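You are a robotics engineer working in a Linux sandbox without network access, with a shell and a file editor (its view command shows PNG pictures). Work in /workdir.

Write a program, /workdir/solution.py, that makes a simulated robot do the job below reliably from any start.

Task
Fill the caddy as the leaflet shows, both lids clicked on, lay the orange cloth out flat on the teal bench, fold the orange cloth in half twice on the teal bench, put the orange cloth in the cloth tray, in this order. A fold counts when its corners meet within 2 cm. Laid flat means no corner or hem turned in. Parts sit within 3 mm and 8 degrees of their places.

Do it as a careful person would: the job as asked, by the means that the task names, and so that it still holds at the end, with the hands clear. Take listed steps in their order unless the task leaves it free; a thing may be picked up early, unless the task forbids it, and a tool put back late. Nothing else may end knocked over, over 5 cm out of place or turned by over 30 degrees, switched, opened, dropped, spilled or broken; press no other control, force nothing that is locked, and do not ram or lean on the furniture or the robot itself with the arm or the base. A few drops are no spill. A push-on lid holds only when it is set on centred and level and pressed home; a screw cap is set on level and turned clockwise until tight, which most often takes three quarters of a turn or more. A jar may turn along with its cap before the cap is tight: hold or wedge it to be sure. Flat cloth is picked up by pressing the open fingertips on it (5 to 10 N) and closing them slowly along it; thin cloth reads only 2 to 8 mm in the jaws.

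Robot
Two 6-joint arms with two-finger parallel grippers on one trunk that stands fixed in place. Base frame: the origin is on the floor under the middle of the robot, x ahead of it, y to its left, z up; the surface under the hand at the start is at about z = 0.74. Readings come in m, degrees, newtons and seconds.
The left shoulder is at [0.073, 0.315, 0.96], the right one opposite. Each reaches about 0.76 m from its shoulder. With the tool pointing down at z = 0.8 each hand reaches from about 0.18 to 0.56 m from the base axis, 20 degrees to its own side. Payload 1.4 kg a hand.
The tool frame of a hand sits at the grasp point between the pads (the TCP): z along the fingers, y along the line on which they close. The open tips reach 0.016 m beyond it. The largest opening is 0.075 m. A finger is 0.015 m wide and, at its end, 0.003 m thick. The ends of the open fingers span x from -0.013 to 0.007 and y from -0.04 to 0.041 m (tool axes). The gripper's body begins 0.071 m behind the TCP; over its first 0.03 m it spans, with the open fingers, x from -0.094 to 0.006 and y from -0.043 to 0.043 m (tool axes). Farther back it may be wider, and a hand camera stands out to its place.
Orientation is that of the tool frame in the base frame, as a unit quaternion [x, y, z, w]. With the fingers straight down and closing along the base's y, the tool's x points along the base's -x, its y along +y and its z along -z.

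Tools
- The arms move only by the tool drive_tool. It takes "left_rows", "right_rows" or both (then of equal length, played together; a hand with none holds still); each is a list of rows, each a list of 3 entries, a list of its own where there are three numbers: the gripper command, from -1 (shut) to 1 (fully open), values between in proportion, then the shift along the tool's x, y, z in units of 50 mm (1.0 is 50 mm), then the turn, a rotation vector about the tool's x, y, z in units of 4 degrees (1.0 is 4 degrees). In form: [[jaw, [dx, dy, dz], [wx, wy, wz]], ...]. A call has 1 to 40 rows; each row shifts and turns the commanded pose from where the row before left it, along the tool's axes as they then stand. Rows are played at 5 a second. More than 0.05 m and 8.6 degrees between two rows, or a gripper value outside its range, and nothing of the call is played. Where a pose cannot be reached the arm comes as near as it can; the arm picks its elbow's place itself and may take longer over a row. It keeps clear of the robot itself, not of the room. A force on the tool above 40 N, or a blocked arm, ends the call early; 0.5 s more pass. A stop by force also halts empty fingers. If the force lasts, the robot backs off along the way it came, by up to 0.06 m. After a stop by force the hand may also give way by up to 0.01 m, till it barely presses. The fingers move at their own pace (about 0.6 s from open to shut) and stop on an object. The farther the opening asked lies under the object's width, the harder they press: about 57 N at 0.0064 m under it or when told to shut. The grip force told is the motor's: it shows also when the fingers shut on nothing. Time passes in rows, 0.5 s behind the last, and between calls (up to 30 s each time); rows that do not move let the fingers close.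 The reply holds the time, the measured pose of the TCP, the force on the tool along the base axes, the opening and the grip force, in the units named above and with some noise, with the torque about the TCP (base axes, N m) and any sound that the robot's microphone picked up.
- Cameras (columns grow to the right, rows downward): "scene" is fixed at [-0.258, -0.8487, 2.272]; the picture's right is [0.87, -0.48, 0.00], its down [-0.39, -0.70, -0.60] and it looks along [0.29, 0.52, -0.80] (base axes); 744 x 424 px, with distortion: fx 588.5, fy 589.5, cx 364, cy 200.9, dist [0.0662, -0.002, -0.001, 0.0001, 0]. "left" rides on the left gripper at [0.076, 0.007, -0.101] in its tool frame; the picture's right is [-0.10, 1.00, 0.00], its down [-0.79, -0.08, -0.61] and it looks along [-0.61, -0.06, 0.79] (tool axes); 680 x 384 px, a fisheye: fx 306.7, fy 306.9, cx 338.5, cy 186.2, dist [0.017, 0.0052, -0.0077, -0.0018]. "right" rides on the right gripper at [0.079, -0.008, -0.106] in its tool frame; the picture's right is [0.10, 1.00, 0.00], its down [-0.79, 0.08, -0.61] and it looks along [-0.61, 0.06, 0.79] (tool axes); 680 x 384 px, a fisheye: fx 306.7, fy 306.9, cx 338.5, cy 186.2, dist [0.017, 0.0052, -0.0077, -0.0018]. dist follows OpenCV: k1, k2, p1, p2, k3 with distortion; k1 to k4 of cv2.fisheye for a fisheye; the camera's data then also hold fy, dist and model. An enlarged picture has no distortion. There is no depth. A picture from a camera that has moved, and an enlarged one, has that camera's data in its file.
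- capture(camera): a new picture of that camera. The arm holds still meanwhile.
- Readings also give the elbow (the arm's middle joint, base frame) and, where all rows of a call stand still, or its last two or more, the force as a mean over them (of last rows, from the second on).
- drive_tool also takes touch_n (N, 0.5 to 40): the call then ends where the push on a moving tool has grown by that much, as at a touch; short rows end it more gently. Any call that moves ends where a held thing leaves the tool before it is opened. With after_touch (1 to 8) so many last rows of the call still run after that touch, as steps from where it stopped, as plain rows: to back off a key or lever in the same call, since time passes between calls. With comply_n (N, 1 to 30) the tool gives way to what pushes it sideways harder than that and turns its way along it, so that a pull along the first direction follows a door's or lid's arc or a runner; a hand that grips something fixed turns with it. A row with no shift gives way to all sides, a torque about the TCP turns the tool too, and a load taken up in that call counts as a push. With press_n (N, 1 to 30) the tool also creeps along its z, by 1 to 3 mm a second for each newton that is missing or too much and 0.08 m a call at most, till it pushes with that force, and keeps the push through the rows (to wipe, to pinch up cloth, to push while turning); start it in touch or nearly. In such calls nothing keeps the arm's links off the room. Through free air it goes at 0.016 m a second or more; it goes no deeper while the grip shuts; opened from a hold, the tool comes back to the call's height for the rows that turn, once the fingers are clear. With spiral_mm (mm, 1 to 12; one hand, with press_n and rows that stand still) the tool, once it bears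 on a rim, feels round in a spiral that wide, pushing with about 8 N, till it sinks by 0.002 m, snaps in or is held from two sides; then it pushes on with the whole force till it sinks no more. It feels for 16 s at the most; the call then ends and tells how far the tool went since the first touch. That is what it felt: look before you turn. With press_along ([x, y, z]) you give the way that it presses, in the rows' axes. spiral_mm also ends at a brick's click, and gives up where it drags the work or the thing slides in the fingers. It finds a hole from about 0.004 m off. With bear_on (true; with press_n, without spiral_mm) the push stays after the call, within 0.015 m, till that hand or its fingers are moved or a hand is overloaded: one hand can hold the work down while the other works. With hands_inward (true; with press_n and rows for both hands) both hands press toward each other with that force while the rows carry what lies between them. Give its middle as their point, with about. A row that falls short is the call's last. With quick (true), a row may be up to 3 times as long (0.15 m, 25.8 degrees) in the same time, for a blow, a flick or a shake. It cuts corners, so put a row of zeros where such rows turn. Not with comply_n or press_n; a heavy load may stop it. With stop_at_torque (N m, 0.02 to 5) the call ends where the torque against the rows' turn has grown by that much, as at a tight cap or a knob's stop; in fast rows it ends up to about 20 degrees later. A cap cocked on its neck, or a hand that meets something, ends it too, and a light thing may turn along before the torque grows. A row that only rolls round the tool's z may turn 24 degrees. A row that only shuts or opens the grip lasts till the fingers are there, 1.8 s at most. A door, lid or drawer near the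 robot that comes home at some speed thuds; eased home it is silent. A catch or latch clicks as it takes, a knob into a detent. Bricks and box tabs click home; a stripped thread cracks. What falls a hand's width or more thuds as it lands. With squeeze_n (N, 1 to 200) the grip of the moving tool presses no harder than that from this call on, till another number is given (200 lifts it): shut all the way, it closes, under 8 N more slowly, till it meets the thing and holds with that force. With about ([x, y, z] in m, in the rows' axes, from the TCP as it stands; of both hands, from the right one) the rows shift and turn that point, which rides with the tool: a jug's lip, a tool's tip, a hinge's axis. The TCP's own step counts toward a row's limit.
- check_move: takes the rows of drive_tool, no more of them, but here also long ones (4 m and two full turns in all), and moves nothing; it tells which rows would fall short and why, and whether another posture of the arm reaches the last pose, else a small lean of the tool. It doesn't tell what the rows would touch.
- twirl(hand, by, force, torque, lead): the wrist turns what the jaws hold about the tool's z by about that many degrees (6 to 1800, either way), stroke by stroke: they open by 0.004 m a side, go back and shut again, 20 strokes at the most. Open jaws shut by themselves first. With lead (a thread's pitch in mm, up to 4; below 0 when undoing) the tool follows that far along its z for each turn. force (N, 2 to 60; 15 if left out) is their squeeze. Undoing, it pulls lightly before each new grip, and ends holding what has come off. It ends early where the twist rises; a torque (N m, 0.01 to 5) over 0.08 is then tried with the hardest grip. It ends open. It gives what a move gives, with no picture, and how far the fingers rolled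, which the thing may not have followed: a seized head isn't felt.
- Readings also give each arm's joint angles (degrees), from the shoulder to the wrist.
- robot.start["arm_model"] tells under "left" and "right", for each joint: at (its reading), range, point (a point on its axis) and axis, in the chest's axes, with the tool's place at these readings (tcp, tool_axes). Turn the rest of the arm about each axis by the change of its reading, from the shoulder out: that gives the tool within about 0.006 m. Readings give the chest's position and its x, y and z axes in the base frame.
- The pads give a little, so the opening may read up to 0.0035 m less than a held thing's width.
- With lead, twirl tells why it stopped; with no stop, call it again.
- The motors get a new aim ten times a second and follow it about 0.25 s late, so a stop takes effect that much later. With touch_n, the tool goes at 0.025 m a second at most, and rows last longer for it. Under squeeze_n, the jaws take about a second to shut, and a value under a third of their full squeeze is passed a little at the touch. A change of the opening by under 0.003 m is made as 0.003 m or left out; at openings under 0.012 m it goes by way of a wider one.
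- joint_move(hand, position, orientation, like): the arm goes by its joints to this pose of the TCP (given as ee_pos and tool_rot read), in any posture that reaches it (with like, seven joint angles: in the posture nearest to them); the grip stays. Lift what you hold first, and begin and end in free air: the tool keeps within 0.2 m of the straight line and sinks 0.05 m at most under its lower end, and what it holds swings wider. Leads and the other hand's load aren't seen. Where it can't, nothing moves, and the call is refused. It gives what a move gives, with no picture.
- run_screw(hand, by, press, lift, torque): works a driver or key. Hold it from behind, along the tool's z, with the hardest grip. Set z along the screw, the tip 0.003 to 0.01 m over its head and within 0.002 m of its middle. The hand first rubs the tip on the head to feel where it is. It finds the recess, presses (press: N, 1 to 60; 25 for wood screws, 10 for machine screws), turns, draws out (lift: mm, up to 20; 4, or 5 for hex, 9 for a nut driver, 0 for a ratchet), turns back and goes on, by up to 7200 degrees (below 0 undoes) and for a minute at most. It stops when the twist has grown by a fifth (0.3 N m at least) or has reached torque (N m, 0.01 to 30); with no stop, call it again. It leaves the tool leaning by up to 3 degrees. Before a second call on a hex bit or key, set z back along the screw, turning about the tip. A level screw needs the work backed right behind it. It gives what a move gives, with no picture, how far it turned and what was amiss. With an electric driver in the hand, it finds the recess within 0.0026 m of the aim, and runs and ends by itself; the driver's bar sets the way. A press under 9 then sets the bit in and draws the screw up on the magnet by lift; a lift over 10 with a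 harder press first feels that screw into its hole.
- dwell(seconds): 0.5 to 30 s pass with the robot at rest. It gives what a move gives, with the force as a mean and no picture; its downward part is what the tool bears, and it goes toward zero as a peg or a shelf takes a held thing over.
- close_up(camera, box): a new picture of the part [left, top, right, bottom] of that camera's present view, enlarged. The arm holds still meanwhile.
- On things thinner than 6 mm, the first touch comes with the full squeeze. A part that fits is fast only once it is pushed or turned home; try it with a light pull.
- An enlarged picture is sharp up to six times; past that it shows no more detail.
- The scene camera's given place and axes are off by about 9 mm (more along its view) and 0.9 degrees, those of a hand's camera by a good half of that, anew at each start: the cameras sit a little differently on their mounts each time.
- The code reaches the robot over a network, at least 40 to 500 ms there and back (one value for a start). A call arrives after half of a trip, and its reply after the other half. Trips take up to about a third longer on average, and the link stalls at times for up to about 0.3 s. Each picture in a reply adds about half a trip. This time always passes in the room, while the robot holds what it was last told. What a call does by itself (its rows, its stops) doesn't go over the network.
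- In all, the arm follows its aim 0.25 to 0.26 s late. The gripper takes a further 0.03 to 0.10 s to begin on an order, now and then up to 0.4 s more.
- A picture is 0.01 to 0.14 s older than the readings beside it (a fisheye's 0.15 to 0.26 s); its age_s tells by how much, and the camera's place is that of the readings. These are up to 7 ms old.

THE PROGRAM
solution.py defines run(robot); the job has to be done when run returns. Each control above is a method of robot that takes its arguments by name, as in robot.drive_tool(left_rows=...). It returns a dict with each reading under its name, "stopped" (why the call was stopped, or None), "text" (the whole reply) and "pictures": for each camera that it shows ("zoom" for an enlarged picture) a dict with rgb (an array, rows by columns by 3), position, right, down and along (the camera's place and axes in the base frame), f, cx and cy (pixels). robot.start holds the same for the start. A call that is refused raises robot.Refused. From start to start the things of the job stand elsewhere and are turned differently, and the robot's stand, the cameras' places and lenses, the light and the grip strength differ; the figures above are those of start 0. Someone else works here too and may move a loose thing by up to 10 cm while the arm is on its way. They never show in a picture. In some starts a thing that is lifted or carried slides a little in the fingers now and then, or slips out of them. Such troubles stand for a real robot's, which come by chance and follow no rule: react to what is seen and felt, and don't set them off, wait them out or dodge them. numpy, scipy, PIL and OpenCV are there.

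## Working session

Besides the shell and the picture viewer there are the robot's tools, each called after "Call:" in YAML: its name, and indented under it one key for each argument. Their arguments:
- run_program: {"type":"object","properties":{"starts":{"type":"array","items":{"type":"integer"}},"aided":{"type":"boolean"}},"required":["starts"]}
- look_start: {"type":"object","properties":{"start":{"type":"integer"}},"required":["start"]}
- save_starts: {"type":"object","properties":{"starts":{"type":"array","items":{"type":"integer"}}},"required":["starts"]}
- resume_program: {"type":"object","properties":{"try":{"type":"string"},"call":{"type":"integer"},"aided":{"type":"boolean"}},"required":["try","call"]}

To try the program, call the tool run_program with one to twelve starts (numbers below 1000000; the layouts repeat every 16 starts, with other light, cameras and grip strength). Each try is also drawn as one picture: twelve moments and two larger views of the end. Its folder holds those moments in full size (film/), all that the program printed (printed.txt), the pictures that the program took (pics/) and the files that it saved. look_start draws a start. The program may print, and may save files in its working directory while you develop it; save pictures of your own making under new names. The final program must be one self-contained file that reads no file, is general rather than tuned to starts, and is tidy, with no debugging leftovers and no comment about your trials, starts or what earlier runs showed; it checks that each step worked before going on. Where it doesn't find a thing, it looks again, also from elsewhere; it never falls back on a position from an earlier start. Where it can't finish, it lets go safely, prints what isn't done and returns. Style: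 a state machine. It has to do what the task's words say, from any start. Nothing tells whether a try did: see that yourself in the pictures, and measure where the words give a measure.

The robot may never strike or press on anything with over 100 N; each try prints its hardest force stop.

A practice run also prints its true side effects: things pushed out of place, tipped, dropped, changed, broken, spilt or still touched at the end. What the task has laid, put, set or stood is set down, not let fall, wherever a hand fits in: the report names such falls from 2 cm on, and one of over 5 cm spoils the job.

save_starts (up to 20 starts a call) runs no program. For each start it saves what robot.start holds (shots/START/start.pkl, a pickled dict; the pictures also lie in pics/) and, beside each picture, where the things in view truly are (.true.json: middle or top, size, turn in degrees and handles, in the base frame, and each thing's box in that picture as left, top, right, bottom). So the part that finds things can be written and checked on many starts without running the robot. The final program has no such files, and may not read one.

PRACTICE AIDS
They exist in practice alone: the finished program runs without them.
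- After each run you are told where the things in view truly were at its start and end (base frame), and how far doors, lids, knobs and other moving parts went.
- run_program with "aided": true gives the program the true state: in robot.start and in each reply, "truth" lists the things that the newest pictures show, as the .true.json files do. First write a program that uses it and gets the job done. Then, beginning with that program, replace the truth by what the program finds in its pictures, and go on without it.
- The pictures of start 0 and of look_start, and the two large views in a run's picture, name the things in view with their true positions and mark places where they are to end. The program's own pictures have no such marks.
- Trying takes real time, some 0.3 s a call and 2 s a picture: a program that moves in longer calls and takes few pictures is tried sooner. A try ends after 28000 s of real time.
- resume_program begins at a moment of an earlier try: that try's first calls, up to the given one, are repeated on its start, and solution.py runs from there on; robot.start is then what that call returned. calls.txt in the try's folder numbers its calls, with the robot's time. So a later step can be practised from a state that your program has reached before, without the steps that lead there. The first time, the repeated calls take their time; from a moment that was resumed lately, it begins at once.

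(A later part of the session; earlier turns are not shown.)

```bash
cd /workdir/src; cat build.sh; cat p0_head.py p1_arm.py
```

```text
#!/bin/bash
cd /workdir/src; cat $(ls p[0-9]_*.py) "$@" > ../solution.py; [ $# -gt 0 ] && echo "RESUME='$R'" >> ../solution.py; python3 -c "import ast;ast.parse(open('../solution.py').read())"
"""Fill the cleaning caddy, then flatten the cloth, fold it twice and put it in the tray."""
import itertools
import re
from collections import Counter, namedtuple
from contextlib import suppress

import cv2
import numpy as np
from scipy.linalg import block_diag
from scipy.ndimage import gaussian_filter1d
from scipy.spatial.transform import Rotation

BENCH_Z = 0.74
HANDS = ("left", "right")
OPEN = 0.075
TIP = 0.015
UP = np.array([0.0, 0.0, 1.0])


class Trouble(Exception):
    """A step did not work; the state machine decides whether to try again."""


# ------------------------------------------------------------------ geometry

Pose = namedtuple("Pose", "p R")
Stance = namedtuple("Stance", "tip yaw lean roll", defaults=(0.0, 0.0))


def vec(*parts):
    return np.hstack(parts).astype(float)


def norm(v):
    return np.linalg.norm(v, axis=-1)


def unit(v):
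    v = np.asarray(v, float)
    return v / (norm(v)[..., None] + 1e-12)


def dot(a, b):
    return (a * b).sum(-1)


def cross(a, b):
    return a[..., [1, 2, 0]] * b[..., [2, 0, 1]] - a[..., [2, 0, 1]] * b[..., [1, 2, 0]]


def spun(axis, angle, v):
    """Vectors turned about unit axes."""
    cos, sin = np.cos(angle)[..., None], np.sin(angle)[..., None]
    return v * cos + cross(axis, v) * sin + axis * dot(axis, v)[..., None] * (1 - cos)


def turn(rotvec):
    return cv2.Rodrigues(np.asarray(rotvec, float))[0]


def turn_of(matrix):
    return Rotation.from_matrix(matrix).as_rotvec()


def squared_up(matrix):
    u, _, v = np.linalg.svd(matrix)
    return u @ v


def angle_about(axis, a, b):
    return np.arctan2(dot(axis, cross(a, b)), dot(a, b) - dot(a, axis) * dot(b, axis))


def wrapped(angle):
    return (angle + np.pi) % (2 * np.pi) - np.pi


def heading(v):
    return np.degrees(np.arctan2(v[1], v[0]))


def towards(degrees):
    angle = np.radians(degrees)
    return np.stack([np.cos(angle), np.sin(angle), 0 * angle], -1)


def on_bench(xy):
    xy = np.asarray(xy)[..., :2]
    return np.concatenate([xy, np.full_like(xy[..., :1], BENCH_Z)], -1)


def pointing(yaw=0.0, lean=0.0, roll=0.0):
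    """Tool axes: the camera looks along yaw; the fingers lean that way, and roll to its left."""
    yaw, lean, roll = np.broadcast_arrays(yaw, lean, roll)
    across, down = (spun(towards(yaw), np.radians(roll), v) for v in (towards(yaw + 90), -UP))
    along = spun(across, -np.radians(lean), down)
    return np.stack([cross(across, along), across, along], -1)


def tipped(tip, yaw, lean, roll=0.0):
    """The tool's pose with the lowest edge of its fingertips at a point."""
    rot, edge = pointing(yaw, lean, roll), 0.006 * np.clip(np.asarray(lean) / 10, -1, 1)
    return Pose(tip - rot[..., 2] * TIP - rot[..., 0] * edge[..., None], rot)


def stance_of(pose):
    _, across, along = pose.R.T
    yaw = heading(cross(across, UP))
    lean, roll = np.degrees(np.arcsin(np.clip([along @ towards(yaw), across[2]], -1, 1)))
    return Stance(pose.p - tipped(0, yaw, lean, roll).p, yaw, lean, roll)


def stacked(poses):
    return Pose(*map(np.array, zip(*poses)))


def picked(poses, which):
    return Pose(poses.p[which], poses.R[which])


def shifted(pose, by):
    return Pose(pose.p + by, pose.R)


def between(a, b, part):
    return Pose(a.p + (b.p - a.p) * part, a.R @ turn(turn_of(a.R.T @ b.R) * part))


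def to_world(pose, points):
    return pose.p + np.asarray(points) @ pose.R.T


def carried(poses, points):
    """Where each of several poses takes the same points."""
    return poses.p[..., None, :] + points @ np.swapaxes(poses.R, -1, -2)


def to_local(pose, points):
    return (np.asarray(points) - pose.p) @ pose.R


def joint(outer, inner):
    """A pose that is given in the axes of another."""
    return Pose(to_world(outer, inner.p), outer.R @ inner.R)


def relative(outer, pose):
    return Pose(to_local(outer, pose.p), outer.R.T @ pose.R)


def upright(point):
    return Pose(point, np.eye(3))

# ---------------------------------------------------------------------- arms

JOINTS = [0, 1, 3, 4, 5, 6]
LIMIT_MARGIN = np.radians(3.0)
HAND_MASS_CENTRE = np.array([-0.04, 0.0, -0.12])
STIFFNESS = np.array([80.0, 80.0, 80.0, 10.0, 10.0, 10.0])
BACKMOST_SHOULDER = np.radians(-26)
LEAST_BEND = np.radians(15)
RUN_UP = np.radians([0.4, 1.3, 1.8, 1.8, 1.0, 1.0])
HAND_BALLS = np.array([(0, 0, 0), (-0.044, 0.035, -0.08), (-0.044, -0.035, -0.08), (-0.044, 0, -0.166),
                       (0.078, 0, -0.115)])
BALL_RADII = np.array([0.025, 0.054, 0.054, 0.078, 0.05, 0.075, 0.07, 0.075, 0.082])
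PLATFORM_EDGE = np.array([0.16, 0.87])


def apart(first, second):
    """The gap between two arms, given the middles of their balls."""
    return (norm(first[..., None, :] - second[..., None, :, :]) - BALL_RADII - BALL_RADII[:, None]).min((-1, -2))


class Chain:
    """Kinematics of one arm: a turret, three parallel pitch joints and a two-axis wrist."""

    def __init__(self, model, chest):
        self.at = np.radians(model["at"])[JOINTS]
        self.low, self.high = np.radians(model["range"])[JOINTS].T
        self.points = np.array(model["point"])[JOINTS] + chest
        self.axes = unit(np.array(model["axis"])[JOINTS])
        self.tool = Pose(np.array(model["tcp"]) + chest, squared_up(np.array(model["tool_axes"]).T))
        self.wrist = self.points[5] + self.axes[5] * ((self.points[4] - self.points[5]) @ self.axes[5])
        self.radial = cross(self.axes[1], UP)
        self.base = self.points[0]
        self.upper, self.fore = (self._in_plane(link) for link in np.diff(self.points[1:4], axis=0))
        self.low[1:3] = BACKMOST_SHOULDER, self.at[2] - np.angle(self.fore / self.upper) + LEAST_BEND

    def frames(self, q):
        """The tool's pose, and a point on and the direction of each joint's axis."""
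        rot, shift, points, axes = np.eye(3), np.zeros(3), [], []
        for point, axis, angle in zip(self.points, self.axes, q - self.at):
            points.append(rot @ point + shift)
            axes.append(rot @ axis)
            step = turn(axis * angle)
            shift, rot = shift + rot @ (point - step @ point), rot @ step
        return Pose(rot @ self.tool.p + shift, rot @ self.tool.R), np.array(points), np.array(axes)

    def forward(self, q):
        return self.frames(q)[0]

    def jacobian(self, q, at=None):
        pose, points, axes = self.frames(q)
        return np.vstack([np.cross(axes, (pose.p if at is None else at) - points).T, axes.T])

    def _in_plane(self, v):
        return v[..., 2] + 1j * dot(v, self.radial)

    def links(self, q):
        """Where the elbow and the forearm's end are, for one or many sets of joint angles."""
        swing, first, second = np.moveaxis(q - self.at, -1, 0)[:3]
        elbow = spun(self.axes[1], first, self.points[2] - self.points[1]) + self.points[1] - self.base
        end = spun(self.axes[1], first + second, self.points[3] - self.points[2]) + elbow
        return [self.base + spun(self.axes[0], swing, point) for point in (elbow, end)]

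    def inverse(self, pose):
        """Elbow-up joint angles for one or many poses; beyond reach the elbow comes out straight."""
        pitch_axis, tool = self.axes[1], self.tool
        wrist = pose.p + pose.R @ to_local(tool, self.wrist) - self.base
        swing = angle_about(UP, self.radial, wrist)
        wrist, back, along = (spun(UP, -swing, v) for v in (wrist, pose.R[..., 0], pose.R[..., 2]))
        tilt_axis = np.sign(self.axes[4] @ cross(pitch_axis, tool.R[:, 2])) * unit(cross(pitch_axis, along))
        pitch = angle_about(pitch_axis, self.axes[4], tilt_axis)
        link, tool_back, tool_along, roll_axis = (spun(pitch_axis, pitch, v) for v in (
            self.points[3] - self.wrist, tool.R[:, 0], tool.R[:, 2], self.axes[5]))
        span = self._in_plane(self.base + wrist + link - self.points[1])
        cosine = (abs(self.upper) ** 2 + abs(span) ** 2 - abs(self.fore) ** 2) / (2 * abs(self.upper) * abs(span))
        elbow = abs(self.upper) * span / abs(span) * np.exp(-1j * np.arccos(np.clip(cosine, -1, 1)))
        first, second = np.angle(elbow / self.upper), np.angle((span - elbow) / self.fore)
        tilt = angle_about(tilt_axis, tool_along, along)
        roll = angle_about(spun(tilt_axis, tilt, roll_axis), spun(tilt_axis, tilt, tool_back), back)
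        q = self.at + np.stack([swing * self.axes[0][2], first, second - first, pitch - second, tilt, roll], -1)
        middle = (self.low + self.high) / 2
        return middle + wrapped(q - middle)

    def room(self, q):
        return np.minimum(q - self.low, self.high - q).min(-1)

    def refine(self, q, pose, spread=0.001):
        """Joint angles near q that fit a read pose."""
        for _ in range(2):
            now, jac = self.forward(q), self.jacobian(q)
            weight = 1 / vec([1e-4] * 3, [spread] * 3)
            miss = vec(pose.p - now.p, turn_of(pose.R @ now.R.T)) * weight
            jac = jac * weight[:, None]
            q = q + np.linalg.solve(jac.T @ jac + np.eye(6) / 0.001 ** 2, jac.T @ miss)
        return q


class Arm:
    """One arm: its readings, the pose it was last told, its friction and its calibration."""

    strictness = 1.0

    def __init__(self, name, start):
        self.name = name
        self.chain = Chain(start["arm_model"][name], np.array(start["chest position"]))
        self.q = self.chain.at.copy()
        self.told = self.chain.tool
        self.jaw = self.width = start[name + "_width"]
        self.force = np.zeros(3)
        self.squeeze = 0.0
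        self.drag = np.radians([[0.35, 1.1, 0.8, 0.8, 0.8, 0.8]]) * [[-1], [1]]
        self.way = np.zeros(6)
        self.astray = False
        self.errors = np.zeros(13)
        camera = Picture(start["pictures"][name]).pose
        self.mount = Pose(to_local(self.chain.tool, camera.p), self.chain.tool.R.T @ camera.R)

    def read(self, reply):
        name = self.name
        if name + "_ee_pos" not in reply:
            return
        pose = Pose(np.array(reply[name + "_ee_pos"]), Rotation.from_quat(reply[name + "_tool_rot"]).as_matrix())
        self.q = self.chain.refine(np.radians(reply[name + "_joint angles"])[JOINTS], pose)
        self.width = reply[name + "_width"]
        self.squeeze = reply[name + "_finger_force"]
        self.force = np.array(reply.get(name + "_mean force", reply[name + "_force"]))

    def error_basis(self, q, pose):
        """How the joints' true angles depend on their errors: offsets, the elbow's sag and the turret's scale."""
        chain = self.chain
        lever = pose.p + pose.R @ HAND_MASS_CENTRE - chain.links(q)[0]
        basis = np.tile(np.eye(6, 8), q.shape[:-1] + (1, 1))
        basis[..., 2, 6] = dot(cross(lever, -UP), spun(chain.axes[0], q[..., 0] - chain.at[0], chain.axes[2]))
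        basis[..., 0, 7] = q[..., 0]
        return basis

    def true_pose(self, q, errors):
        """The errors are eight of the joints, then the shift and the tilt of the arm's foot."""
        tool = self.chain.forward(q + self.error_basis(q, self.chain.forward(q)) @ errors[:8])
        foot, tilt = self.chain.base, turn(vec(errors[11:], 0))
        return Pose(foot + errors[8:11] + tilt @ (tool.p - foot), tilt @ tool.R)

    def error_jacobian(self, q):
        pose = self.chain.forward(q)
        swivel = np.cross(np.eye(3), pose.p - self.chain.base).T
        foot = np.block([[np.eye(3), swivel], [np.zeros((3, 3)), np.eye(3)]])
        return np.hstack([self.chain.jacobian(q) @ self.error_basis(q, pose), foot[:, :5]])

    @property
    def pose(self):
        return self.true_pose(self.q, self.errors)

    @property
    def stance(self):
        return stance_of(self.pose)

    @property
    def laden(self):
        return self.width > self.jaw + 0.0008 and self.jaw < 0.001

    def solve(self, pose):
        """The readings at which the tool truly has a pose, or each of many."""
        foot, tilt = self.chain.base, turn(vec(self.errors[11:], 0))
        pose = Pose(foot + (pose.p - foot - self.errors[8:11]) @ tilt, tilt.T @ pose.R)
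        q = self.chain.inverse(pose)
        return q - self.error_basis(q, pose) @ self.errors[:8]

    def reaches(self, pose, margin=LIMIT_MARGIN):
        return self.chain.room(self.solve(pose)) >= margin

    def balls(self, pose):
        """The middles of balls that enclose hand and forearm."""
        elbow, end = (point[..., None, :] for point in self.chain.links(self.solve(pose)))
        return np.concatenate([carried(pose, HAND_BALLS), end + (elbow - end) * [[0], [0.28], [0.56], [0.85]]], -2)

    def comfortable(self, pose, sag=0.0):
        """Whether poses are well in reach and, even if commanded that much lower, clear of the robot's platform."""
        beyond = np.maximum(self.balls(pose)[..., ::2] - PLATFORM_EDGE - [0, sag], 0)
        return self.reaches(pose, 2 * LIMIT_MARGIN) & np.all(norm(beyond) > BALL_RADII - 0.005, -1)

    def joints_for(self, pose):
        if not self.reaches(pose, 0.0):
            raise Trouble(f"the {self.name} hand cannot reach {np.round(pose.p, 3)}")
        return self.solve(pose)

    @property
    def lag(self):
        return self.chain.refine(self.chain.inverse(self.told), self.told) - self.q

    def commands(self, path, share=1.0):
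        """Joint commands that lead each moving joint by its friction."""
        lead, before, out = self.lag.clip(*self.drag), self.q, []
        for q in path:
            moving = np.abs(q - before) > np.radians(0.025)
            way = np.sign(q - before)
            drag = np.where(way > 0, self.drag[1], self.drag[0])
            lead = np.where(moving, drag * share, lead)
            self.way = np.where(moving, way, self.way)
            before = np.where(moving, q, before)
            out.append(q + lead if self.chain.room(q + lead) > 0 else q)
        return out

    def effort(self, q, force, point=(0, 0, TIP)):
        """The lead of the joints that makes a point of the tool push with a force."""
        return self.chain.jacobian(q, to_world(self.chain.forward(q), point))[:3].T @ force / STIFFNESS

    def learn(self, before):
        """Take the lag of the joints that have just slid as their friction."""
        lag = self.lag
        for joint, moved in enumerate(self.q - before):
            if moved * self.way[joint] > np.radians(0.08) and abs(lag[joint]) < np.radians(3):
                side = int(moved > 0)
                gain = 0.8 if abs(moved) < np.radians(3) else 0.3
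                self.drag[side, joint] += gain * (lag[joint] - self.drag[side, joint])
        self.drag.sort(axis=0)


class Motion:
    """Moves the arms in true coordinates and takes pictures."""

    def __init__(self, robot):
        self.robot = robot
        self.arms = {name: Arm(name, robot.start) for name in HANDS}
        self.reply, self.snaps = robot.start, 0

    def call(self, control, **arguments):
        try:
            reply = getattr(self.robot, control)(**arguments)
        except self.robot.Refused as refusal:
            raise Trouble(f"{control} was refused: {refusal}") from refusal
        for arm in self.arms.values():
            arm.read(reply)
        self.reply = reply
        self.snaps += bool(re.search(r"heard:.*(snap|click)", reply["text"]))
        return reply

    def play(self, tracks, **options):
        """Play lists of (commanded pose, opening), one for each arm. True if all of it ran."""
        count = max(len(track) for track in tracks.values())
        tracks = {arm: [(arm.told, arm.jaw)] + track + track[-1:] * (count - len(track))
                  for arm, track in tracks.items()}
        steps = {arm: [track[0]] for arm, track in tracks.items()}
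        for i in range(count):
            pairs = {arm: track[i:i + 2] for arm, track in tracks.items()}
            size = max(max(norm(b.p - a.p) / 0.049, norm(turn_of(a.R.T @ b.R)) / np.radians(8.4))
                       for (a, _), (b, _) in pairs.values())
            parts = int(size) + 1
            for arm, ((a, _), (b, jaw)) in pairs.items():
                steps[arm] += [(between(a, b, (k + 1) / parts), jaw) for k in range(parts)]
        total = len(next(iter(steps.values()))) - 1
        return all(self._drive({arm: track[i:i + 41] for arm, track in steps.items()}, options)
                   for i in range(0, total, 40))

    def _drive(self, tracks, options):
        rows = {arm.name + "_rows": [[float(np.clip(2 * jaw / OPEN - 1, -1, 1)),
                                      (to_local(a, b.p) / 0.05).round(7).tolist(),
                                      (np.degrees(turn_of(a.R.T @ b.R)) / 4).round(7).tolist()]
                                     for (a, _), (b, jaw) in zip(track, track[1:])]
                for arm, track in tracks.items()}
        reply = self.call("drive_tool", **rows, **options)
        cut = reply["stopped"] or "out of reach" in reply["text"]
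        row = re.search(r"row (\d+)", reply["stopped"] or reply["text"]) if cut else None
        for arm, track in tracks.items():
            last = min(int(row.group(1)), len(track) - 1) if row else len(track) - 1
            arm.told, arm.jaw = track[last]
            if "row's line" in reply["text"]:
                along = unit(arm.told.p - track[last - 1][0].p)
                arm.told = shifted(arm.told, along * ((arm.chain.forward(arm.q).p - arm.told.p) @ along))
            elif cut:
                arm.told = between(track[last - 1][0], arm.told, 0.5)
            arm.astray |= bool(cut)
        if "now the measured one" in reply["text"]:
            for arm in self.arms.values():
                arm.told, arm.astray = arm.chain.forward(arm.q), False
        return not cut

    def follow(self, paths, jaws=None, share=1.0, rest=0, press=0.0, **options):
        """Take the arms through lists of joint readings, one a row, with the fingertips pressing down so hard."""
        tracks, befores = {}, {}
        for arm, path in paths.items():
            self.regain(arm)
            openings = np.broadcast_to(arm.jaw if jaws is None else jaws, len(path))
            track = [(arm.chain.forward(q + arm.effort(q, -press * UP)), jaw)
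                     for q, jaw in zip(arm.commands(path, share), openings)]
            tracks[arm], befores[arm] = track + track[-1:] * rest, arm.q
        done = self.play(tracks, **options)
        if done and not press:
            for arm, before in befores.items():
                arm.learn(before)
        return done

    @staticmethod
    def paces(length, step):
        """Parts of a way, one a row, that start and end gently."""
        count = int(np.ceil(length / step)) or 1
        weights = np.minimum(np.minimum(np.arange(1, count + 3), np.arange(count + 2, 0, -1)), 3.0)
        if count < 3:
            weights = np.ones(count)
        return np.cumsum(weights) / weights.sum()

    def through(self, ways, step, **options):
        """Move at an even pace through lists of joint readings, equally many for each arm."""
        knots = {arm: np.array([arm.q, *way]) for arm, way in ways.items()}
        lengths = [np.maximum(norm(np.diff([arm.chain.forward(q).p for q in way], axis=0)),
                              0.25 * np.abs(np.diff(way, axis=0)).max(1)) for arm, way in knots.items()]
        marks = vec(0, np.cumsum(np.max(lengths, 0) + 1e-6))
        parts = self.paces(marks[-1], step) * marks[-1]
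        return self.follow({arm: np.column_stack([np.interp(parts, marks, joint) for joint in way.T])
                            for arm, way in knots.items()}, **options)

    def straight(self, goals, step=0.02, **options):
        """Move the tools along straight lines, cutting past what is out of reach on the way."""
        ways = {}
        for arm, goal in goals.items():
            poses = [between(arm.pose, goal, part) for part in np.arange(1, 8) / 8]
            way = np.array([arm.q, *map(arm.solve, poses), arm.joints_for(goal)])
            known = np.flatnonzero(vec(1, arm.chain.room(way[1:]) >= 0))
            ways[arm] = np.column_stack([np.interp(range(1, 9), known, joint) for joint in way[known].T])
        return self.through(ways, step, **options)

    def settle(self, goals, within=0.0005, tries=5, point=np.zeros(3)):
        """Creep on until a point of each tool is where the goals have it."""
        for _ in range(tries):
            paths = {}
            for arm, goal in goals.items():
                now = arm.pose
                if (norm(to_world(now, point) - to_world(goal, point)) > within
                        or norm(turn_of(goal.R @ now.R.T)) > np.radians(0.2) + within * 8):
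                    paths[arm] = [arm.joints_for(goal)]
            if not paths or not self.follow(paths, share=0.95, rest=1):
                return

    def edge_in(self, arm, goal, onward, point, tries):
        """Come to a pose with each joint sliding as it will when the tool goes on from there, so that friction repeats."""
        self.regain(arm)
        q = arm.joints_for(goal)
        way = arm.solve(shifted(goal, onward)) - q
        side, joints = (way > 0).astype(int), np.arange(6)
        start = q - np.sign(way) * np.maximum(np.abs(way), RUN_UP)
        for _ in range(tries):
            lead = arm.drag[side, joints]
            back = start + arm.drag[1 - side, joints]
            knots = arm.q + arm.lag, back, back, start + lead, q + lead + 0.15 * (start - q), q + lead, q + lead
            parts = int(4 + norm(arm.pose.p - goal.p) / 0.01), 2, 2, 6, 3, 1
            path = np.vstack([np.linspace(a, b, count + 1)[1:] for a, b, count in zip(knots, knots[1:], parts)])
            if not self.play({arm: [(arm.chain.forward(command), arm.jaw) for command in path]}):
                raise Trouble(f"a move was stopped: {self.reply['stopped'] or 'out of reach'}")
            arm.drag[side, joints] += 0.7 * (arm.lag - lead)
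            miss = to_world(arm.pose, point) - to_world(goal, point)
            if norm(miss * [1, 1, 0.3]) < 0.0007:
                break

    def go_on(self, arm, shift, step):
        """Move on the way that the joints are sliding, with the same lead."""
        lead, pose = arm.lag, arm.pose
        return self.play({arm: [(arm.chain.forward(arm.solve(shifted(pose, shift * part)) + lead), arm.jaw)
                                for part in self.paces(norm(shift), step)]})

    def regain(self, arm):
        """In free air, make sure of the commanded pose after a call that was cut short."""
        if arm.astray:
            now, arm.astray = arm.chain.forward(arm.q), False
            with suppress(Trouble):
                self.call("joint_move", hand=arm.name, position=now.p.tolist(),
                          orientation=Rotation.from_matrix(now.R).as_quat().tolist())
                arm.told = now

    def push(self, loads, point=(0, 0, TIP), rows=3, **options):
        """Lead each tool from where it stands so that a point of it presses with a force."""
        return self.play({arm: [(arm.chain.forward(arm.q + arm.lag + arm.effort(arm.q, force, point) * share), arm.jaw)
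                                for share in np.arange(1, rows + 1) / rows] for arm, force in loads.items()}, **options)

    def grip(self, arms, opening, rows=1, **options):
        """Open or shut the fingers, evenly over some rows."""
        return self.play({arm: [(arm.told, jaw) for jaw in np.linspace(arm.jaw, opening, rows + 1)[1:]] for arm in arms}, **options)

    def picture(self, camera, box=None):
        if box is None:
            return Picture(self.call("capture", camera=camera)["pictures"][camera])
        return Picture(self.call("close_up", camera=camera, box=[int(v) for v in box])["pictures"]["zoom"])
```

```bash
cd /workdir/src; cat p2_picture.py p4_hands.py; cat dbg.py x0.py
```

```text
# ------------------------------------------------------------------ pictures

HUES = {"red": (-12, 14), "orange": (17, 39), "yellow": (42, 68), "green": (100, 150),
        "teal": (155, 194), "blue": (200, 235)}
Outline = namedtuple("Outline", "points tangents inward")
Edges = namedtuple("Edges", "points misses slopes tried")


class Picture:
    """A picture with its lens and the pose of its camera."""

    def __init__(self, data):
        self.rgb = data["rgb"]
        self.pose = Pose(np.array(data["position"], float),
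                         squared_up(np.array([data["right"], data["down"], data["along"]]).T))
        self.focal = np.array([data["f"], data.get("fy", data["f"])])
        self.centre = np.array([data["cx"], data["cy"]])
        self.fisheye = data.get("model") == "fisheye"
        self.dist = np.array(data.get("dist", np.zeros(4)), float)
        self.size = np.array(self.rgb.shape[1::-1])
        self.zoom = self.focal[0] / 307
        smooth = cv2.GaussianBlur(self.rgb.astype(np.float32) / 255, (0, 0), 0.7)
        self.hue, self.saturation, self.value = cv2.split(cv2.cvtColor(smooth, cv2.COLOR_RGB2HSV))
        light = (self.rgb.astype(np.float32) / 255) ** 2.2
        self.light = cv2.GaussianBlur(light, (0, 0), 0.7) * (100 / np.percentile(light[::4, ::4, 1], 70))
        self.tints = self.light @ np.float32([[1.5, 0, 0], [-0.35, -1, 0.4], [0, 1, 0]])
        self.clear = np.zeros(self.rgb.shape[:2], np.uint8)
        self.clear[2:-2, 2:-2] = 1
        if self.fisheye:
            rows, columns = np.indices(self.clear.shape)
            self.clear[np.hypot(columns - self.centre[0], rows - self.centre[1]) > 1.06 * self.focal[0]] = 0

    def _bend(self, square):
        k = self.dist
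        square = np.minimum(square, 2.1)
        return 1 + square * (k[0] + square * (k[1] + square * (k[2] + square * k[3])))

    def project(self, points):
        local = to_local(self.pose, points)
        flat, depth = local[..., :2], local[..., 2:]
        if self.fisheye:
            off = norm(flat)[..., None] + 1e-12
            angle = np.arctan2(off, depth)
            return flat / off * angle * self._bend(angle ** 2) * self.focal + self.centre
        return flat / np.maximum(depth, 1e-3) * self.focal + self.centre

    def rays(self, pixels):
        flat = (np.asarray(pixels, float) - self.centre) / self.focal
        if not self.fisheye:
            return unit(np.concatenate([flat, np.ones_like(flat[..., :1])], -1)) @ self.pose.R.T
        angle = off = norm(flat)[..., None] + 1e-12
        for _ in range(5):
            angle = off / self._bend(angle ** 2)
        return np.concatenate([flat / off * np.sin(angle), np.cos(angle)], -1) @ self.pose.R.T

    def on_plane(self, pixels, z):
        rays = self.rays(pixels)
        return self.pose.p + rays * (z - self.pose.p[2]) / np.minimum(rays[..., 2:], -1e-3)

    def colour(self, name):
        """The mask of one colour."""
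        if name == "dark":
            return (self.value < 0.42) & (self.saturation < 0.33)
        if name == "pale":
            return (self.value > 0.3) & (self.saturation < 0.29)
        if name == "bare":
            return self.saturation < 0.33
        low, high = HUES[name]
        floor = {"teal": 0.28, "orange": 0.55, "yellow": 0.5, "red": 0.45}.get(name, 0.38)
        return ((self.hue - low) % 360 < high - low) & (self.saturation > floor) & (self.value > 0.12)

    def mix(self, *weights):
        """A weighted sum of the channels, in linear light scaled to the picture's middle brightness."""
        return self.light @ np.float32(weights)

    @staticmethod
    def read(image, pixels, outside=0.0):
        """An image's values at an array of pixels."""
        pixels = np.asarray(pixels, np.float32)
        grid = pixels if pixels.ndim == 3 else pixels.reshape(-1, 1, 2)
        values = cv2.remap(image.astype(np.float32), grid, None, cv2.INTER_LINEAR,
                           borderMode=cv2.BORDER_CONSTANT, borderValue=[outside] * 3)
        return values.reshape(pixels.shape[:-1] + image.shape[2:])

    def shape(self, points):
        """The mask of the convex body that these points span."""
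        mask = np.zeros_like(self.clear)
        points = points[to_local(self.pose, points)[:, 2] > (-0.02 if self.fisheye else 0.005)]
        if len(points) > 2:
            pixels = np.rint(self.project(points).clip(-20000, 20000)).astype(np.int32)
            cv2.fillConvexPoly(mask, cv2.convexHull(pixels), 1)
        return mask

    def hide(self, points):
        self.clear[self.shape(points) > 0] = 0

    def edges(self, image, outline, reach, floor):
        """Find where an image rises on the way out across an outline; any change counts in a colour image."""
        points, tangents, inward = outline
        at = self.project(points)
        along = unit(self.project(points + tangents * 1e-4) - at)
        out = along[:, ::-1] * [1, -1]
        out *= -np.sign(((self.project(points + inward * 1e-4) - at) * out).sum(1))[:, None]
        seen = np.all([self.read(self.clear, at + out * side) > 0.99 for side in (-2, 2)], 0) if len(at) else []
        if not np.any(seen):
            return Edges(np.zeros((0, 3)), np.zeros(0), np.zeros((0, 3)), 0)
        points, at, along, out = points[seen], at[seen], along[seen], out[seen]
        steps = np.arange(-reach - 3, reach + 3.01, 0.5)
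        lines = at[:, None] + out[:, None] * steps[:, None]
        profile = sum(self.read(image, lines + along[:, None] * side) for side in (-1.5, 0, 1.5)) / 3
        rise = gaussian_filter1d(profile, 1.4, axis=1, order=1) * 2
        rise = (norm(rise) if rise.ndim == 3 else rise) * (self.read(self.clear, lines) > 0.99)
        peaks = (rise >= np.roll(rise, 1, 1)) & (rise >= np.roll(rise, -1, 1)) & (np.abs(steps) <= reach)
        best = (rise * peaks * np.exp(-0.5 * (steps / reach) ** 2)).argmax(1).clip(1, len(steps) - 2)
        rows = np.arange(len(at))
        before, peak, after = (rise[rows, best + k] for k in (-1, 0, 1))
        found = peaks[rows, best] & (peak > floor) & (before != 0) & (after != 0)
        offset = steps[best] + 0.25 * (before - after) / np.minimum(before - 2 * peak + after, -1e-9)
        slopes = np.stack([((self.project(points + axis * 1e-5) - at) * out).sum(1) for axis in np.eye(3)], 1) / 1e-5
        return Edges(points[found], -offset[found], slopes[found], len(at))


def joined(outlines):
    return Outline(*map(np.vstack, zip(*outlines)))


def placed(pose, outline):
    return Outline(to_world(pose, outline.points), outline.tangents @ pose.R.T, outline.inward @ pose.R.T)


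def segment(a, b, inward, spacing, spare=0.002):
    length = norm(b - a)
    parts = np.linspace(spare, length - spare, max(int(length / spacing), 2))[:, None] / length
    return Outline(a + (b - a) * parts, np.tile(unit(b - a), (len(parts), 1)), np.tile(inward, (len(parts), 1)))


def circle(centre, radius, count=32):
    angles = np.arange(count) * 2 * np.pi / count
    out = np.column_stack([np.cos(angles), np.sin(angles), np.zeros(count)])
    return Outline(centre + radius * out, np.cross(UP, out), -out)


def block(low, high, count=2):
    """A lattice of points that fills a box."""
    return np.array(list(itertools.product(*np.linspace(low, high, count).T)))


def finger_points(opening, margin=0.0):
    """Points on each of the two fingers, in tool axes: slices of nine from the tip to the root."""
    slices = ((TIP + margin, -0.007, 0.003), (-0.012, -0.026, 0.008), (-0.03, -0.039, 0.015), (-0.05, -0.06, 0.024),
              (-0.071, -0.094, 0.026))
    points = np.vstack([np.unique(block([back - margin, -margin, z], [0.006 + margin, thick + margin, z], 3), axis=0)
                        for z, back, thick in slices]) + [0, opening / 2, 0]
    return points, points * [1, -1, 1]


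def hand_points(opening):
    """Points on the fingers, and points on the gripper's body and camera, in tool axes."""
    fingers = np.vstack([np.vstack([points, (points[:-9] + points[9:]) / 2]) for points in finger_points(opening)])
    body = block([-0.094, -0.055, -0.13], [0.006, 0.055, -0.071], 5)
    shell = (np.abs(body - body.mean(0)) > np.ptp(body, axis=0) * 0.49).any(1)
    return fingers, np.vstack([body[shell], block([0.05, -0.025, -0.135], [0.098, 0.025, -0.097], 3)])


def robust_step(misses, slopes, offset, information, scale, noise):
    """The change of parameters that best cancels the misses, given a prior; and the information after it."""
    step = np.zeros(len(offset))
    for widen in (4, 2, 1, 1, 1):
        weights = 1 / (1 + ((misses + slopes @ step) / (scale * widen)) ** 2) ** 2 / noise ** 2
        total = slopes.T @ (weights[:, None] * slopes) + information
        step = -np.linalg.solve(total, slopes.T @ (weights * misses) + information @ offset)
    return step, total


class Plan:
    """A grid over the bench, on which pictures are seen from above."""

    def __init__(self, low, high, cell):
        self.low, self.cell = np.array(low), cell
        self.xy = np.stack(np.meshgrid(*(np.arange(a, b, cell) for a, b in zip(low, high)), indexing="ij"), -1)

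    def pixels(self, picture, z):
        return picture.project(np.dstack([self.xy, np.full(self.xy.shape[:2], z)]))

    def view(self, picture, image, z):
        return picture.read(image * picture.clear, self.pixels(picture, z))

    def index(self, points):
        return (np.asarray(points)[..., :2] - self.low) / self.cell

    def place(self, index):
        return self.low + np.asarray(index) * self.cell


# ------------------------------------------------------------ looking and going

CRUISE = 0.95
ARM_GAP = 0.012
VIEWS = ((0, 0, 0, 0.36), (-50, 10, 15, 0.30), (45, 25, -15, 0.33), (-20, 35, 0, 0.40), (25, -8, 20, 0.30),
         (-75, 0, -15, 0.33), (70, 5, 10, 0.32))
YAW_STEPS, LEAN_STEPS = (grid.ravel() for grid in np.meshgrid(np.arange(-120.0, 121, 6), np.arange(-60.0, 81, 4)))
SHELF = Plan((0.13, -0.25), (0.75, 0.8), 0.003)
Post = namedtuple("Post", "foot radius height")


class Hands(Motion):
    """Motion that is guided by the hand cameras."""

    def __init__(self, robot):
        super().__init__(robot)
        self.survey = Survey(self.arms.values())
        self.left, self.right = self.arms["left"], self.arms["right"]
        self.own = {self.left: "caddy", self.right: "tray"}
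        self.posts, self.maps = {}, {}

    def look(self, arm, box=None, fixtures=(), search=False):
        """A posed picture; the named fixtures in it refine the calibration."""
        picture = self.survey.adopt(self.picture(arm.name, box), arm)
        picture.shows = [name for name in fixtures if self.survey.observe(picture, name, search)]
        return picture

    @staticmethod
    def viewing(arm, target, rot, distance, down=17.0, aside=0.0):
        """The tool's pose from which a target shows at these angles from the fingers' direction."""
        sight = unit(vec(-np.tan(np.radians(down)), np.tan(np.radians(aside)), 1))
        return Pose(target - rot @ (sight * distance + arm.mount.p), rot)

    @staticmethod
    def bearing(arm, point):
        return heading(point - arm.chain.base)

    def gaps(self, points, ignore=()):
        """How far points are from the fixed things, the robot's platform and the standing parts."""
        x, y, z = np.moveaxis(to_local(self.survey.pose_of("caddy"), points), -1, 0)
        caddy, tray = FIXTURES["caddy"], FIXTURES["tray"]
        across = np.abs(to_local(self.survey.pose_of("tray"), points)[..., :2]).max(-1)
        gaps = {"caddy": np.maximum.reduce([np.abs(x) - caddy.half[0], np.abs(y) - caddy.half[1], z - caddy.height]),
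                "leaflet": np.maximum.reduce([0.05 + 0.6 * z - 0.8 * x, -0.19 - y, z - 0.26]),
                "walls": np.minimum(0.29 - x, 0.37 - y),
                "platform": norm(np.maximum(points[..., ::2] - PLATFORM_EDGE, 0)) - 0.008,
                "tray": np.maximum(np.abs(across - tray.half[0] + 0.003) - 0.003, z - tray.height)}
        for name, (foot, radius, height) in self.posts.items():
            gaps[name] = np.maximum(norm(points[..., :2] - foot[:2]) - radius, points[..., 2] - foot[2] - height)
        cells = tuple(np.moveaxis(np.clip(SHELF.index(points), 0, np.array(SHELF.xy.shape[:2]) - 1).astype(int), -1, 0))
        if "covered" in self.maps:
            gaps["leaflet"] = np.maximum(gaps["leaflet"], self.maps["covered"][cells] - 0.3 * z - 0.005)
        if "cloth" in self.maps:
            gaps["cloth"] = np.maximum(self.maps["cloth"][cells] + 0.004, z - 0.055)
        return np.minimum.reduce([gap for name, gap in gaps.items() if name not in ignore])

    def clearance(self, arm, poses, opening, ignore=()):
        """How far a hand keeps from all things at each of several poses; only the fingers may touch the bench."""
        fingers, body = (carried(poses, points) for points in hand_points(opening))
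        forearm = self.gaps(arm.balls(poses)[..., 5:, :]) - BALL_RADII[5:]
        return np.concatenate([self.gaps(fingers, ignore), self.gaps(body), body[..., 2] - BENCH_Z, forearm], -1).min(-1)

    def stances(self, wishes, opening, sag=0.0, gap=ARM_GAP):
        """The stances nearest to the wished ones that are in reach and clear of all things and of each other."""
        options = []
        for arm, (tip, yaw, lean, roll) in wishes.items():
            yaws, leans = yaw + YAW_STEPS, lean + LEAN_STEPS
            poses = tipped(tip, yaws, leans, roll)
            costs = np.hypot(arm.strictness * YAW_STEPS, 1.3 * LEAN_STEPS)
            costs = 0.3 * costs if arm.laden else costs + 30 * (leans < -0.5)
            good = np.flatnonzero(arm.comfortable(poses, sag) & (leans > (-40 if arm.laden else -15)))
            clear = self.clearance(arm, picked(poses, good), arm.width if arm.laden else opening)
            if np.all(clear < 0):
                raise Trouble(f"the {arm.name} hand finds no room at {np.round(tip, 3)}")
            costs[good] = np.hypot(costs[good], 8000 * np.maximum(0.012 - clear, 0))
            good = good[clear >= 0]
            options.append((costs[good] ** 2, yaws[good], leans[good], arm.balls(picked(poses, good))))
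        options += [(np.zeros(1), None, None, arm.balls(arm.pose)[None]) for arm in self.own if arm not in wishes]
        return {arm: wishes[arm]._replace(yaw=yaws[i], lean=leans[i])
                for arm, (_, yaws, leans, _), i in zip(wishes, options, self._pair(*options, gap))}

    @staticmethod
    def _pair(first, second, gap):
        """The cheapest pair of two arms' options in which they keep clear of each other."""
        order = np.argsort(first[0][:, None] + second[0], axis=None)
        for start in range(0, min(len(order), 100000), 2000):
            i, j = np.divmod(order[start:start + 2000], len(second[0]))
            clear = np.flatnonzero(apart(first[3][i], second[3][j]) > gap)
            if len(clear):
                return i[clear[0]], j[clear[0]]
        raise Trouble("the hands would meet")

    def _course(self, ways, gap):
        """Joint readings along lists of wished stances, and the index of the wish that each is on its way to."""
        knots = {arm: np.array([vec(*stance) for stance in (arm.stance, *way)]) for arm, way in ways.items()}
        for way in knots.values():
            way[:, 3] = np.unwrap(way[:, 3], period=360)
        lengths = np.max([norm(np.diff(way, axis=0) * np.repeat([1, 0.002], 3)) for way in knots.values()], 0)
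        paths, legs, last = {arm: [] for arm in ways}, [], {arm: way[0] for arm, way in knots.items()}
        for i, length in enumerate(lengths):
            for part in np.linspace(0, 1, int(length / 0.04) + 2)[1:]:
                wishes = {arm: way[i] + (way[i + 1] - way[i]) * part for arm, way in knots.items()}
                stay = 0.0 if (i, part) == (len(lengths) - 1, 1) else 0.3
                wishes = {arm: Stance(wish[:3], *(wish + (last[arm] - wish) * stay)[3:5], wish[5]) for arm, wish in wishes.items()}
                for arm, stance in self.stances(wishes, max(arm.jaw for arm in ways), gap=gap).items():
                    last[arm] = vec(*stance)
                    paths[arm].append(arm.solve(tipped(*stance)))
                legs.append(i)
        return paths, legs

    def sweep(self, ways, step=0.015, **options):
        """Take the fingertips through lists of wished stances, with more room if the robot finds the arms too near."""
        for gap in ARM_GAP + np.array([0.0, 0.015, 0.03]):
            paths, legs = self._course(ways, gap)
            if self.through(paths, step, **options):
                return
            if self.reply["stopped"]:
                break
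            leg = legs[np.argmin(sum(norm(path - arm.q) for arm, path in paths.items()))]
            ways, step = {arm: way[leg:] for arm, way in ways.items()}, step * 0.7
        raise Trouble(f"a move was stopped: {self.reply['stopped'] or 'out of reach'}")

    def raised(self, arm, pose, height):
        """A reachable pose at least this high, over or else behind the given one."""
        lifted = shifted(pose, UP * max(height - pose.p[2], 0))
        yaw = self.bearing(arm, pose.p)
        for back, lean in itertools.product((0, 0.03, 0.06, 0.1, 0.15), (0, 8, 16, 25)):
            goal = Pose(lifted.p - towards(yaw) * back, turn(towards(yaw - 90) * np.radians(lean)) @ pose.R)
            if arm.reaches(goal):
                return goal
        raise Trouble(f"the {arm.name} hand has no room above {np.round(pose.p, 3)}")

    def swing(self, goals, step, detour=True, **options):
        """Turn each joint evenly, both arms together or one first, so that they keep clear of each other."""
        ways = {arm: np.linspace(arm.q, arm.joints_for(goals[arm]) if arm in goals else arm.q, 11) for arm in self.own}
        left, right = (arm.balls(stacked([arm.true_pose(q, arm.errors) for q in way])) for arm, way in ways.items())
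        gaps, even = apart(left[:, None], right), np.arange(11)
        early, late = np.minimum(np.arange(21), 10), np.maximum(np.arange(21) - 10, 0)
        timing = max(((even, even), (early, late), (late, early)), key=lambda t: min(gaps[t][1:-1].min(), 2 * ARM_GAP))
        if detour and gaps[timing].min() < min(gaps[0, 0], ARM_GAP) - 0.008 and not any(arm.laden for arm in ways):
            homes = {arm: self.home(arm) for arm in self.own}
            return self.swing(homes, step, False) and self.swing(goals, step, False, **options)
        return self.through({arm: ways[arm][steps[1:]] for arm, steps in zip(ways, timing) if arm in goals}, step,
                            **options)

    def travel(self, goals, height=CRUISE, **options):
        """Go up, across and down to the goals."""
        overs = {arm: self.raised(arm, goal, height) for arm, goal in goals.items()}
        low = any(goal.p[2] < height for goal in goals.values())
        for pace in (0.025, 0.015, 0.01):
            ups = {arm: self.raised(arm, arm.pose, height) for arm in goals if arm.pose.p[2] < height - 0.02}
            if ((not ups or self.straight(ups, pace)) and self.swing(overs, 1.6 * pace, **({} if low else options))
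                    and (not low or self.straight(goals, pace, **options))):
                return
            if self.reply["stopped"]:
                break
        raise Trouble(f"a move was stopped: {self.reply['stopped'] or 'out of reach'}")

    @staticmethod
    def home(arm):
        """A pose on the hand's own side, high over the bench's front edge."""
        yaw = np.sign(arm.chain.base[1]) * 25
        return Pose(vec(arm.chain.base[:2], 1.0) + towards(yaw) * 0.24, pointing(yaw))

    def park(self, *arms):
        self.travel({arm: self.home(arm) for arm in arms}, jaws=OPEN)

    def find_fixtures(self):
        """Look about until each hand has seen its own fingers and, roughly, the fixture on its side."""
        blind, places = set(self.own), {}
        for aside, out, yaw in ((0, 0.22, 0), (0.1, 0.22, 25), (-0.1, 0.22, -25), (0, 0.3, 0), (0.1, 0.27, -40),
                                (-0.1, 0.27, 40), (0, 0.18, 50), (0, 0.18, -50)):
            arms = [arm for arm in self.own if arm in blind or arm not in places]
            if not arms:
                break
            self.travel({arm: Pose(vec(arm.chain.base[:2] + [out, aside], 1.0), pointing(yaw, 8)) for arm in arms},
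                        jaws=OPEN, rest=1)
            for arm in arms:
                picture = self.look(arm)
                if arm in blind and self.survey.observe_fingers(picture):
                    blind.remove(arm)
                place = self.survey.match(picture, self.own[arm])
                if place is not None:
                    places[arm] = vec(place[:2], BENCH_Z)
        if len(places) < len(self.own):
            raise Trouble("the caddy or the tray was not found")
        return places

    def fixture_view(self, arm, target, swing, lean, roll, distance):
        tray, yaw = self.own[arm] == "tray", self.bearing(arm, target) + swing * np.sign(arm.chain.base[1])
        for more, farther, down in itertools.product((0, 10, 20), (0, 0.04, -0.03), (19, 25)):
            rot = turn(towards(yaw) * np.radians(roll)) @ pointing(yaw, lean + more)
            goal = self.viewing(arm, target, rot, distance + farther + 0.04 * tray, down + 6 * tray)
            if goal.p[2] > 0.9 and arm.comfortable(goal):
                return goal
        return None

    def calibrate(self):
        """Look at the fixtures from many sides, which tells how the arms truly stand."""
        places, seen = self.find_fixtures(), dict.fromkeys(self.own, 0)
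        for view in VIEWS * 2:
            goals = {arm: self.fixture_view(arm, places[arm], *view) for arm in self.own if seen[arm] < 6}
            goals = {arm: goal for arm, goal in goals.items() if goal is not None}
            if goals:
                self.travel(goals, 0.9, rest=1)
            for arm in goals:
                if self.look(arm, fixtures=[self.own[arm]], search=True).shows:
                    places[arm] = self.survey.pose_of(self.own[arm]).p
                    seen[arm] += 1
        if min(seen.values()) < 3:
            raise Trouble("the caddy or the tray was not seen clearly")
        for arm, other in ((self.left, self.right), (self.right, self.left)):
            self.park(other)
            self.look_across(arm, self.own[other])
        self.park(self.right)

    def look_across(self, arm, name):
        """Look at the other hand's fixture, which ties the two arms' calibrations together."""
        target, side = self.survey.pose_of(name).p, np.sign(arm.chain.base[1])
        for spot in ((0.33, 0.02 * side), (0.42, 0.08 * side), (0.25, 0.0)):
            yaw = heading(target - vec(spot, 0))
            goal = Pose(vec(spot, 1.02), pointing(yaw, 25))
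            if arm.comfortable(goal):
                self.travel({arm: goal}, rest=1)
                if self.look(arm, fixtures=[name], search=True).shows:
                    return


import pickle as _pk, time as _tm, os as _os, traceback as _tb
LOG = []
def log(*a):
    LOG.append(a)
def say(*a):
    LOG.append(('say', ' '.join(np.array2string(x, precision=4, suppress_small=True, max_line_width=200) if isinstance(x, np.ndarray) else (f'{x:.4f}' if isinstance(x, float) else str(x)) for x in a)))
def dump():
    _pk.dump(LOG, open('log.pkl', 'wb'))
    open('say.txt', 'w').write('\n'.join(e[1] for e in LOG if e[0] == 'say')+'\n')
_call = Motion.call
def _logged(self, control, **arguments):
    r = _call(self, control, **arguments)
    self.calls = getattr(self, 'calls', 0) + 1
    if r.get('truth'): self.truth = {**getattr(self,'truth',{}), **{t['name']: t for t in r['truth'] if 'centre' in t or 'bench' in t['name']}}
    LOG.append(('call', self.calls, control, arguments, r))
    return r
Motion.call = _logged
_look = Hands.look
def _looked(self, arm, *a, **k):
    p = _look(self, arm, *a, **k)
    LOG.append(('look', self.calls, arm.name, tuple(p.pose), tuple(p.tool), p.opening, self.survey.state.copy()))
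    return p
Hands.look = _looked
def truth(m, name):
    return {**{t['name']: t for t in m.robot.start.get('truth', []) if 'centre' in t or 'bench' in t['name']}, **getattr(m, 'truth', {})}[name]
def gauge(m):
    if 'centre' not in truth(m,'cloth tray'): m.truth['cloth tray']['centre']=m.truth['cloth tray']['top']
    return vec((m.survey.pose_of('caddy').p[:2] - truth(m, 'cleaning caddy')['centre'][:2] + m.survey.pose_of('tray').p[:2] - truth(m, 'cloth tray')['centre'][:2]) / 2, 0)
class _P(_pk.Pickler):
    def persistent_id(self, o):
        if o is _ROBOT[0]: return 'robot'
        if isinstance(o, type) and globals().get(o.__name__) is o and o.__module__ == __name__: return 'class:' + o.__name__
class _U(_pk.Unpickler):
    def persistent_load(self, i): return _ROBOT[0] if i == 'robot' else globals()[i[6:]]
_ROBOT = [None]
def checkpoint(m, obj=None, tag=''):
    say('checkpoint', m.calls, tag, 't=%.0f' % m.reply.get('time_s',0))
    reply, m.reply = m.reply, {k: v for k, v in m.reply.items() if k != 'pictures'}
    _P(open('ck%d.pkl' % m.calls, 'wb')).dump(obj or m); m.reply = reply
def restore(path):
    o = _U(open(path, 'rb')).load(); m = getattr(o, 'hands', o)
    m.__dict__.setdefault('maps',{}); m.__dict__.setdefault('snaps',0)
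    for a in m.arms.values(): a.__dict__.setdefault('astray', False); a.chain=Chain(_ROBOT[0].start['arm_model'][a.name], np.array(_ROBOT[0].start['chest position'])) if 'FAKE' in globals() else a.chain
    return o
def guarded(robot, work):
    _ROBOT[0] = robot
    try: work(robot)
    except Exception as e: say("EXC",repr(e),[(f.name,f.lineno) for f in _tb.extract_tb(e.__traceback__)][1:]); print("EXC",repr(e)[:150])
    finally: dump()
def run(robot): guarded(robot, work)
def corners(m): return np.array(truth(m,'orange cloth')['own_corners'])+gauge(m)
def mm(a): return str((np.asarray(a)*1e3).round().astype(int).tolist())
def tell(m,tag):
    t=truth(m,'orange cloth'); say(tag,m.calls,'open',t['lies_open'],'top',t['top_z'],mm(corners(m)))
def _js(s):
    import json; return json.load(open(f'/workdir/shots/{s}/pics/000_scene.true.json'))['things']
def layout(robot):
    if 'FAKE' in globals(): return FAKE
    def key(T): return np.array([t for t in T if t['name']=='orange cloth'][0]['own_corners'])
    k=int(np.argmin([np.abs(key(_js(s))-key(robot.start['truth'])).sum() for s in range(16)]))
    base=_pk.load(open(f'/workdir/shots/{k}/start.pkl','rb'))['pictures']['scene']
    return k+16*int(norm(np.array(base['position'])-robot.start['pictures']['scene']['position'])>1e-3)
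def begin(robot):
    """fresh: calibrate; resumed: the checkpoint whose hands stand as now"""
    import glob
    if 'FAKE' in globals():
        m=restore(glob.glob('/workdir/runs/018_start0/ck*.pkl')[0]); m.posts={}; m.variant=FAKE; m.stage=0
        for a in m.arms.values(): a.told=a.chain.forward(a.q)
        if _os.environ.get('XY'):
            X,Y=map(float,_os.environ['XY'].split(',')); m.survey.state[38:40]=X-.005,Y+.26; m.survey.state[41:43]=X-.105,Y-.4
            m.posts={n:Post(to_world(m.survey.pose_of('caddy'),vec(x,y,.006)),r,.1) for n,(x,y,r) in HOLES.items()}
        return m
    if RESUME=='auto':
        import glob
        q=np.array(robot.start['left_joint angles']+robot.start['right_joint angles']) if 'left_ee_pos' in robot.start else None
        run,call=eval(open('/workdir/next.txt').read())[nth(FIRST)]; ck=sorted(glob.glob('/workdir/runs/%s/ck*.pkl'%run),key=lambda f:int(f.split('ck')[-1][:-4])); m=restore([f for f in ck if int(f.split('ck')[-1][:-4])<=call][-1])
        m.calls=call; m.call('dwell',seconds=.5)
        for a in m.arms.values(): a.jaw=a.width*(a.width>.005); a.astray=True; m.regain(a)
        return m
    if RESUME: return restore('/workdir/runs/%s.pkl'%RESUME)
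    m=Hands(robot); m.variant=layout(robot); m.stage=0; m.calibrate()
    m.truth={**{t['name']:t for t in robot.start['truth'] if 'centre' in t},**m.truth}; checkpoint(m); return m
```

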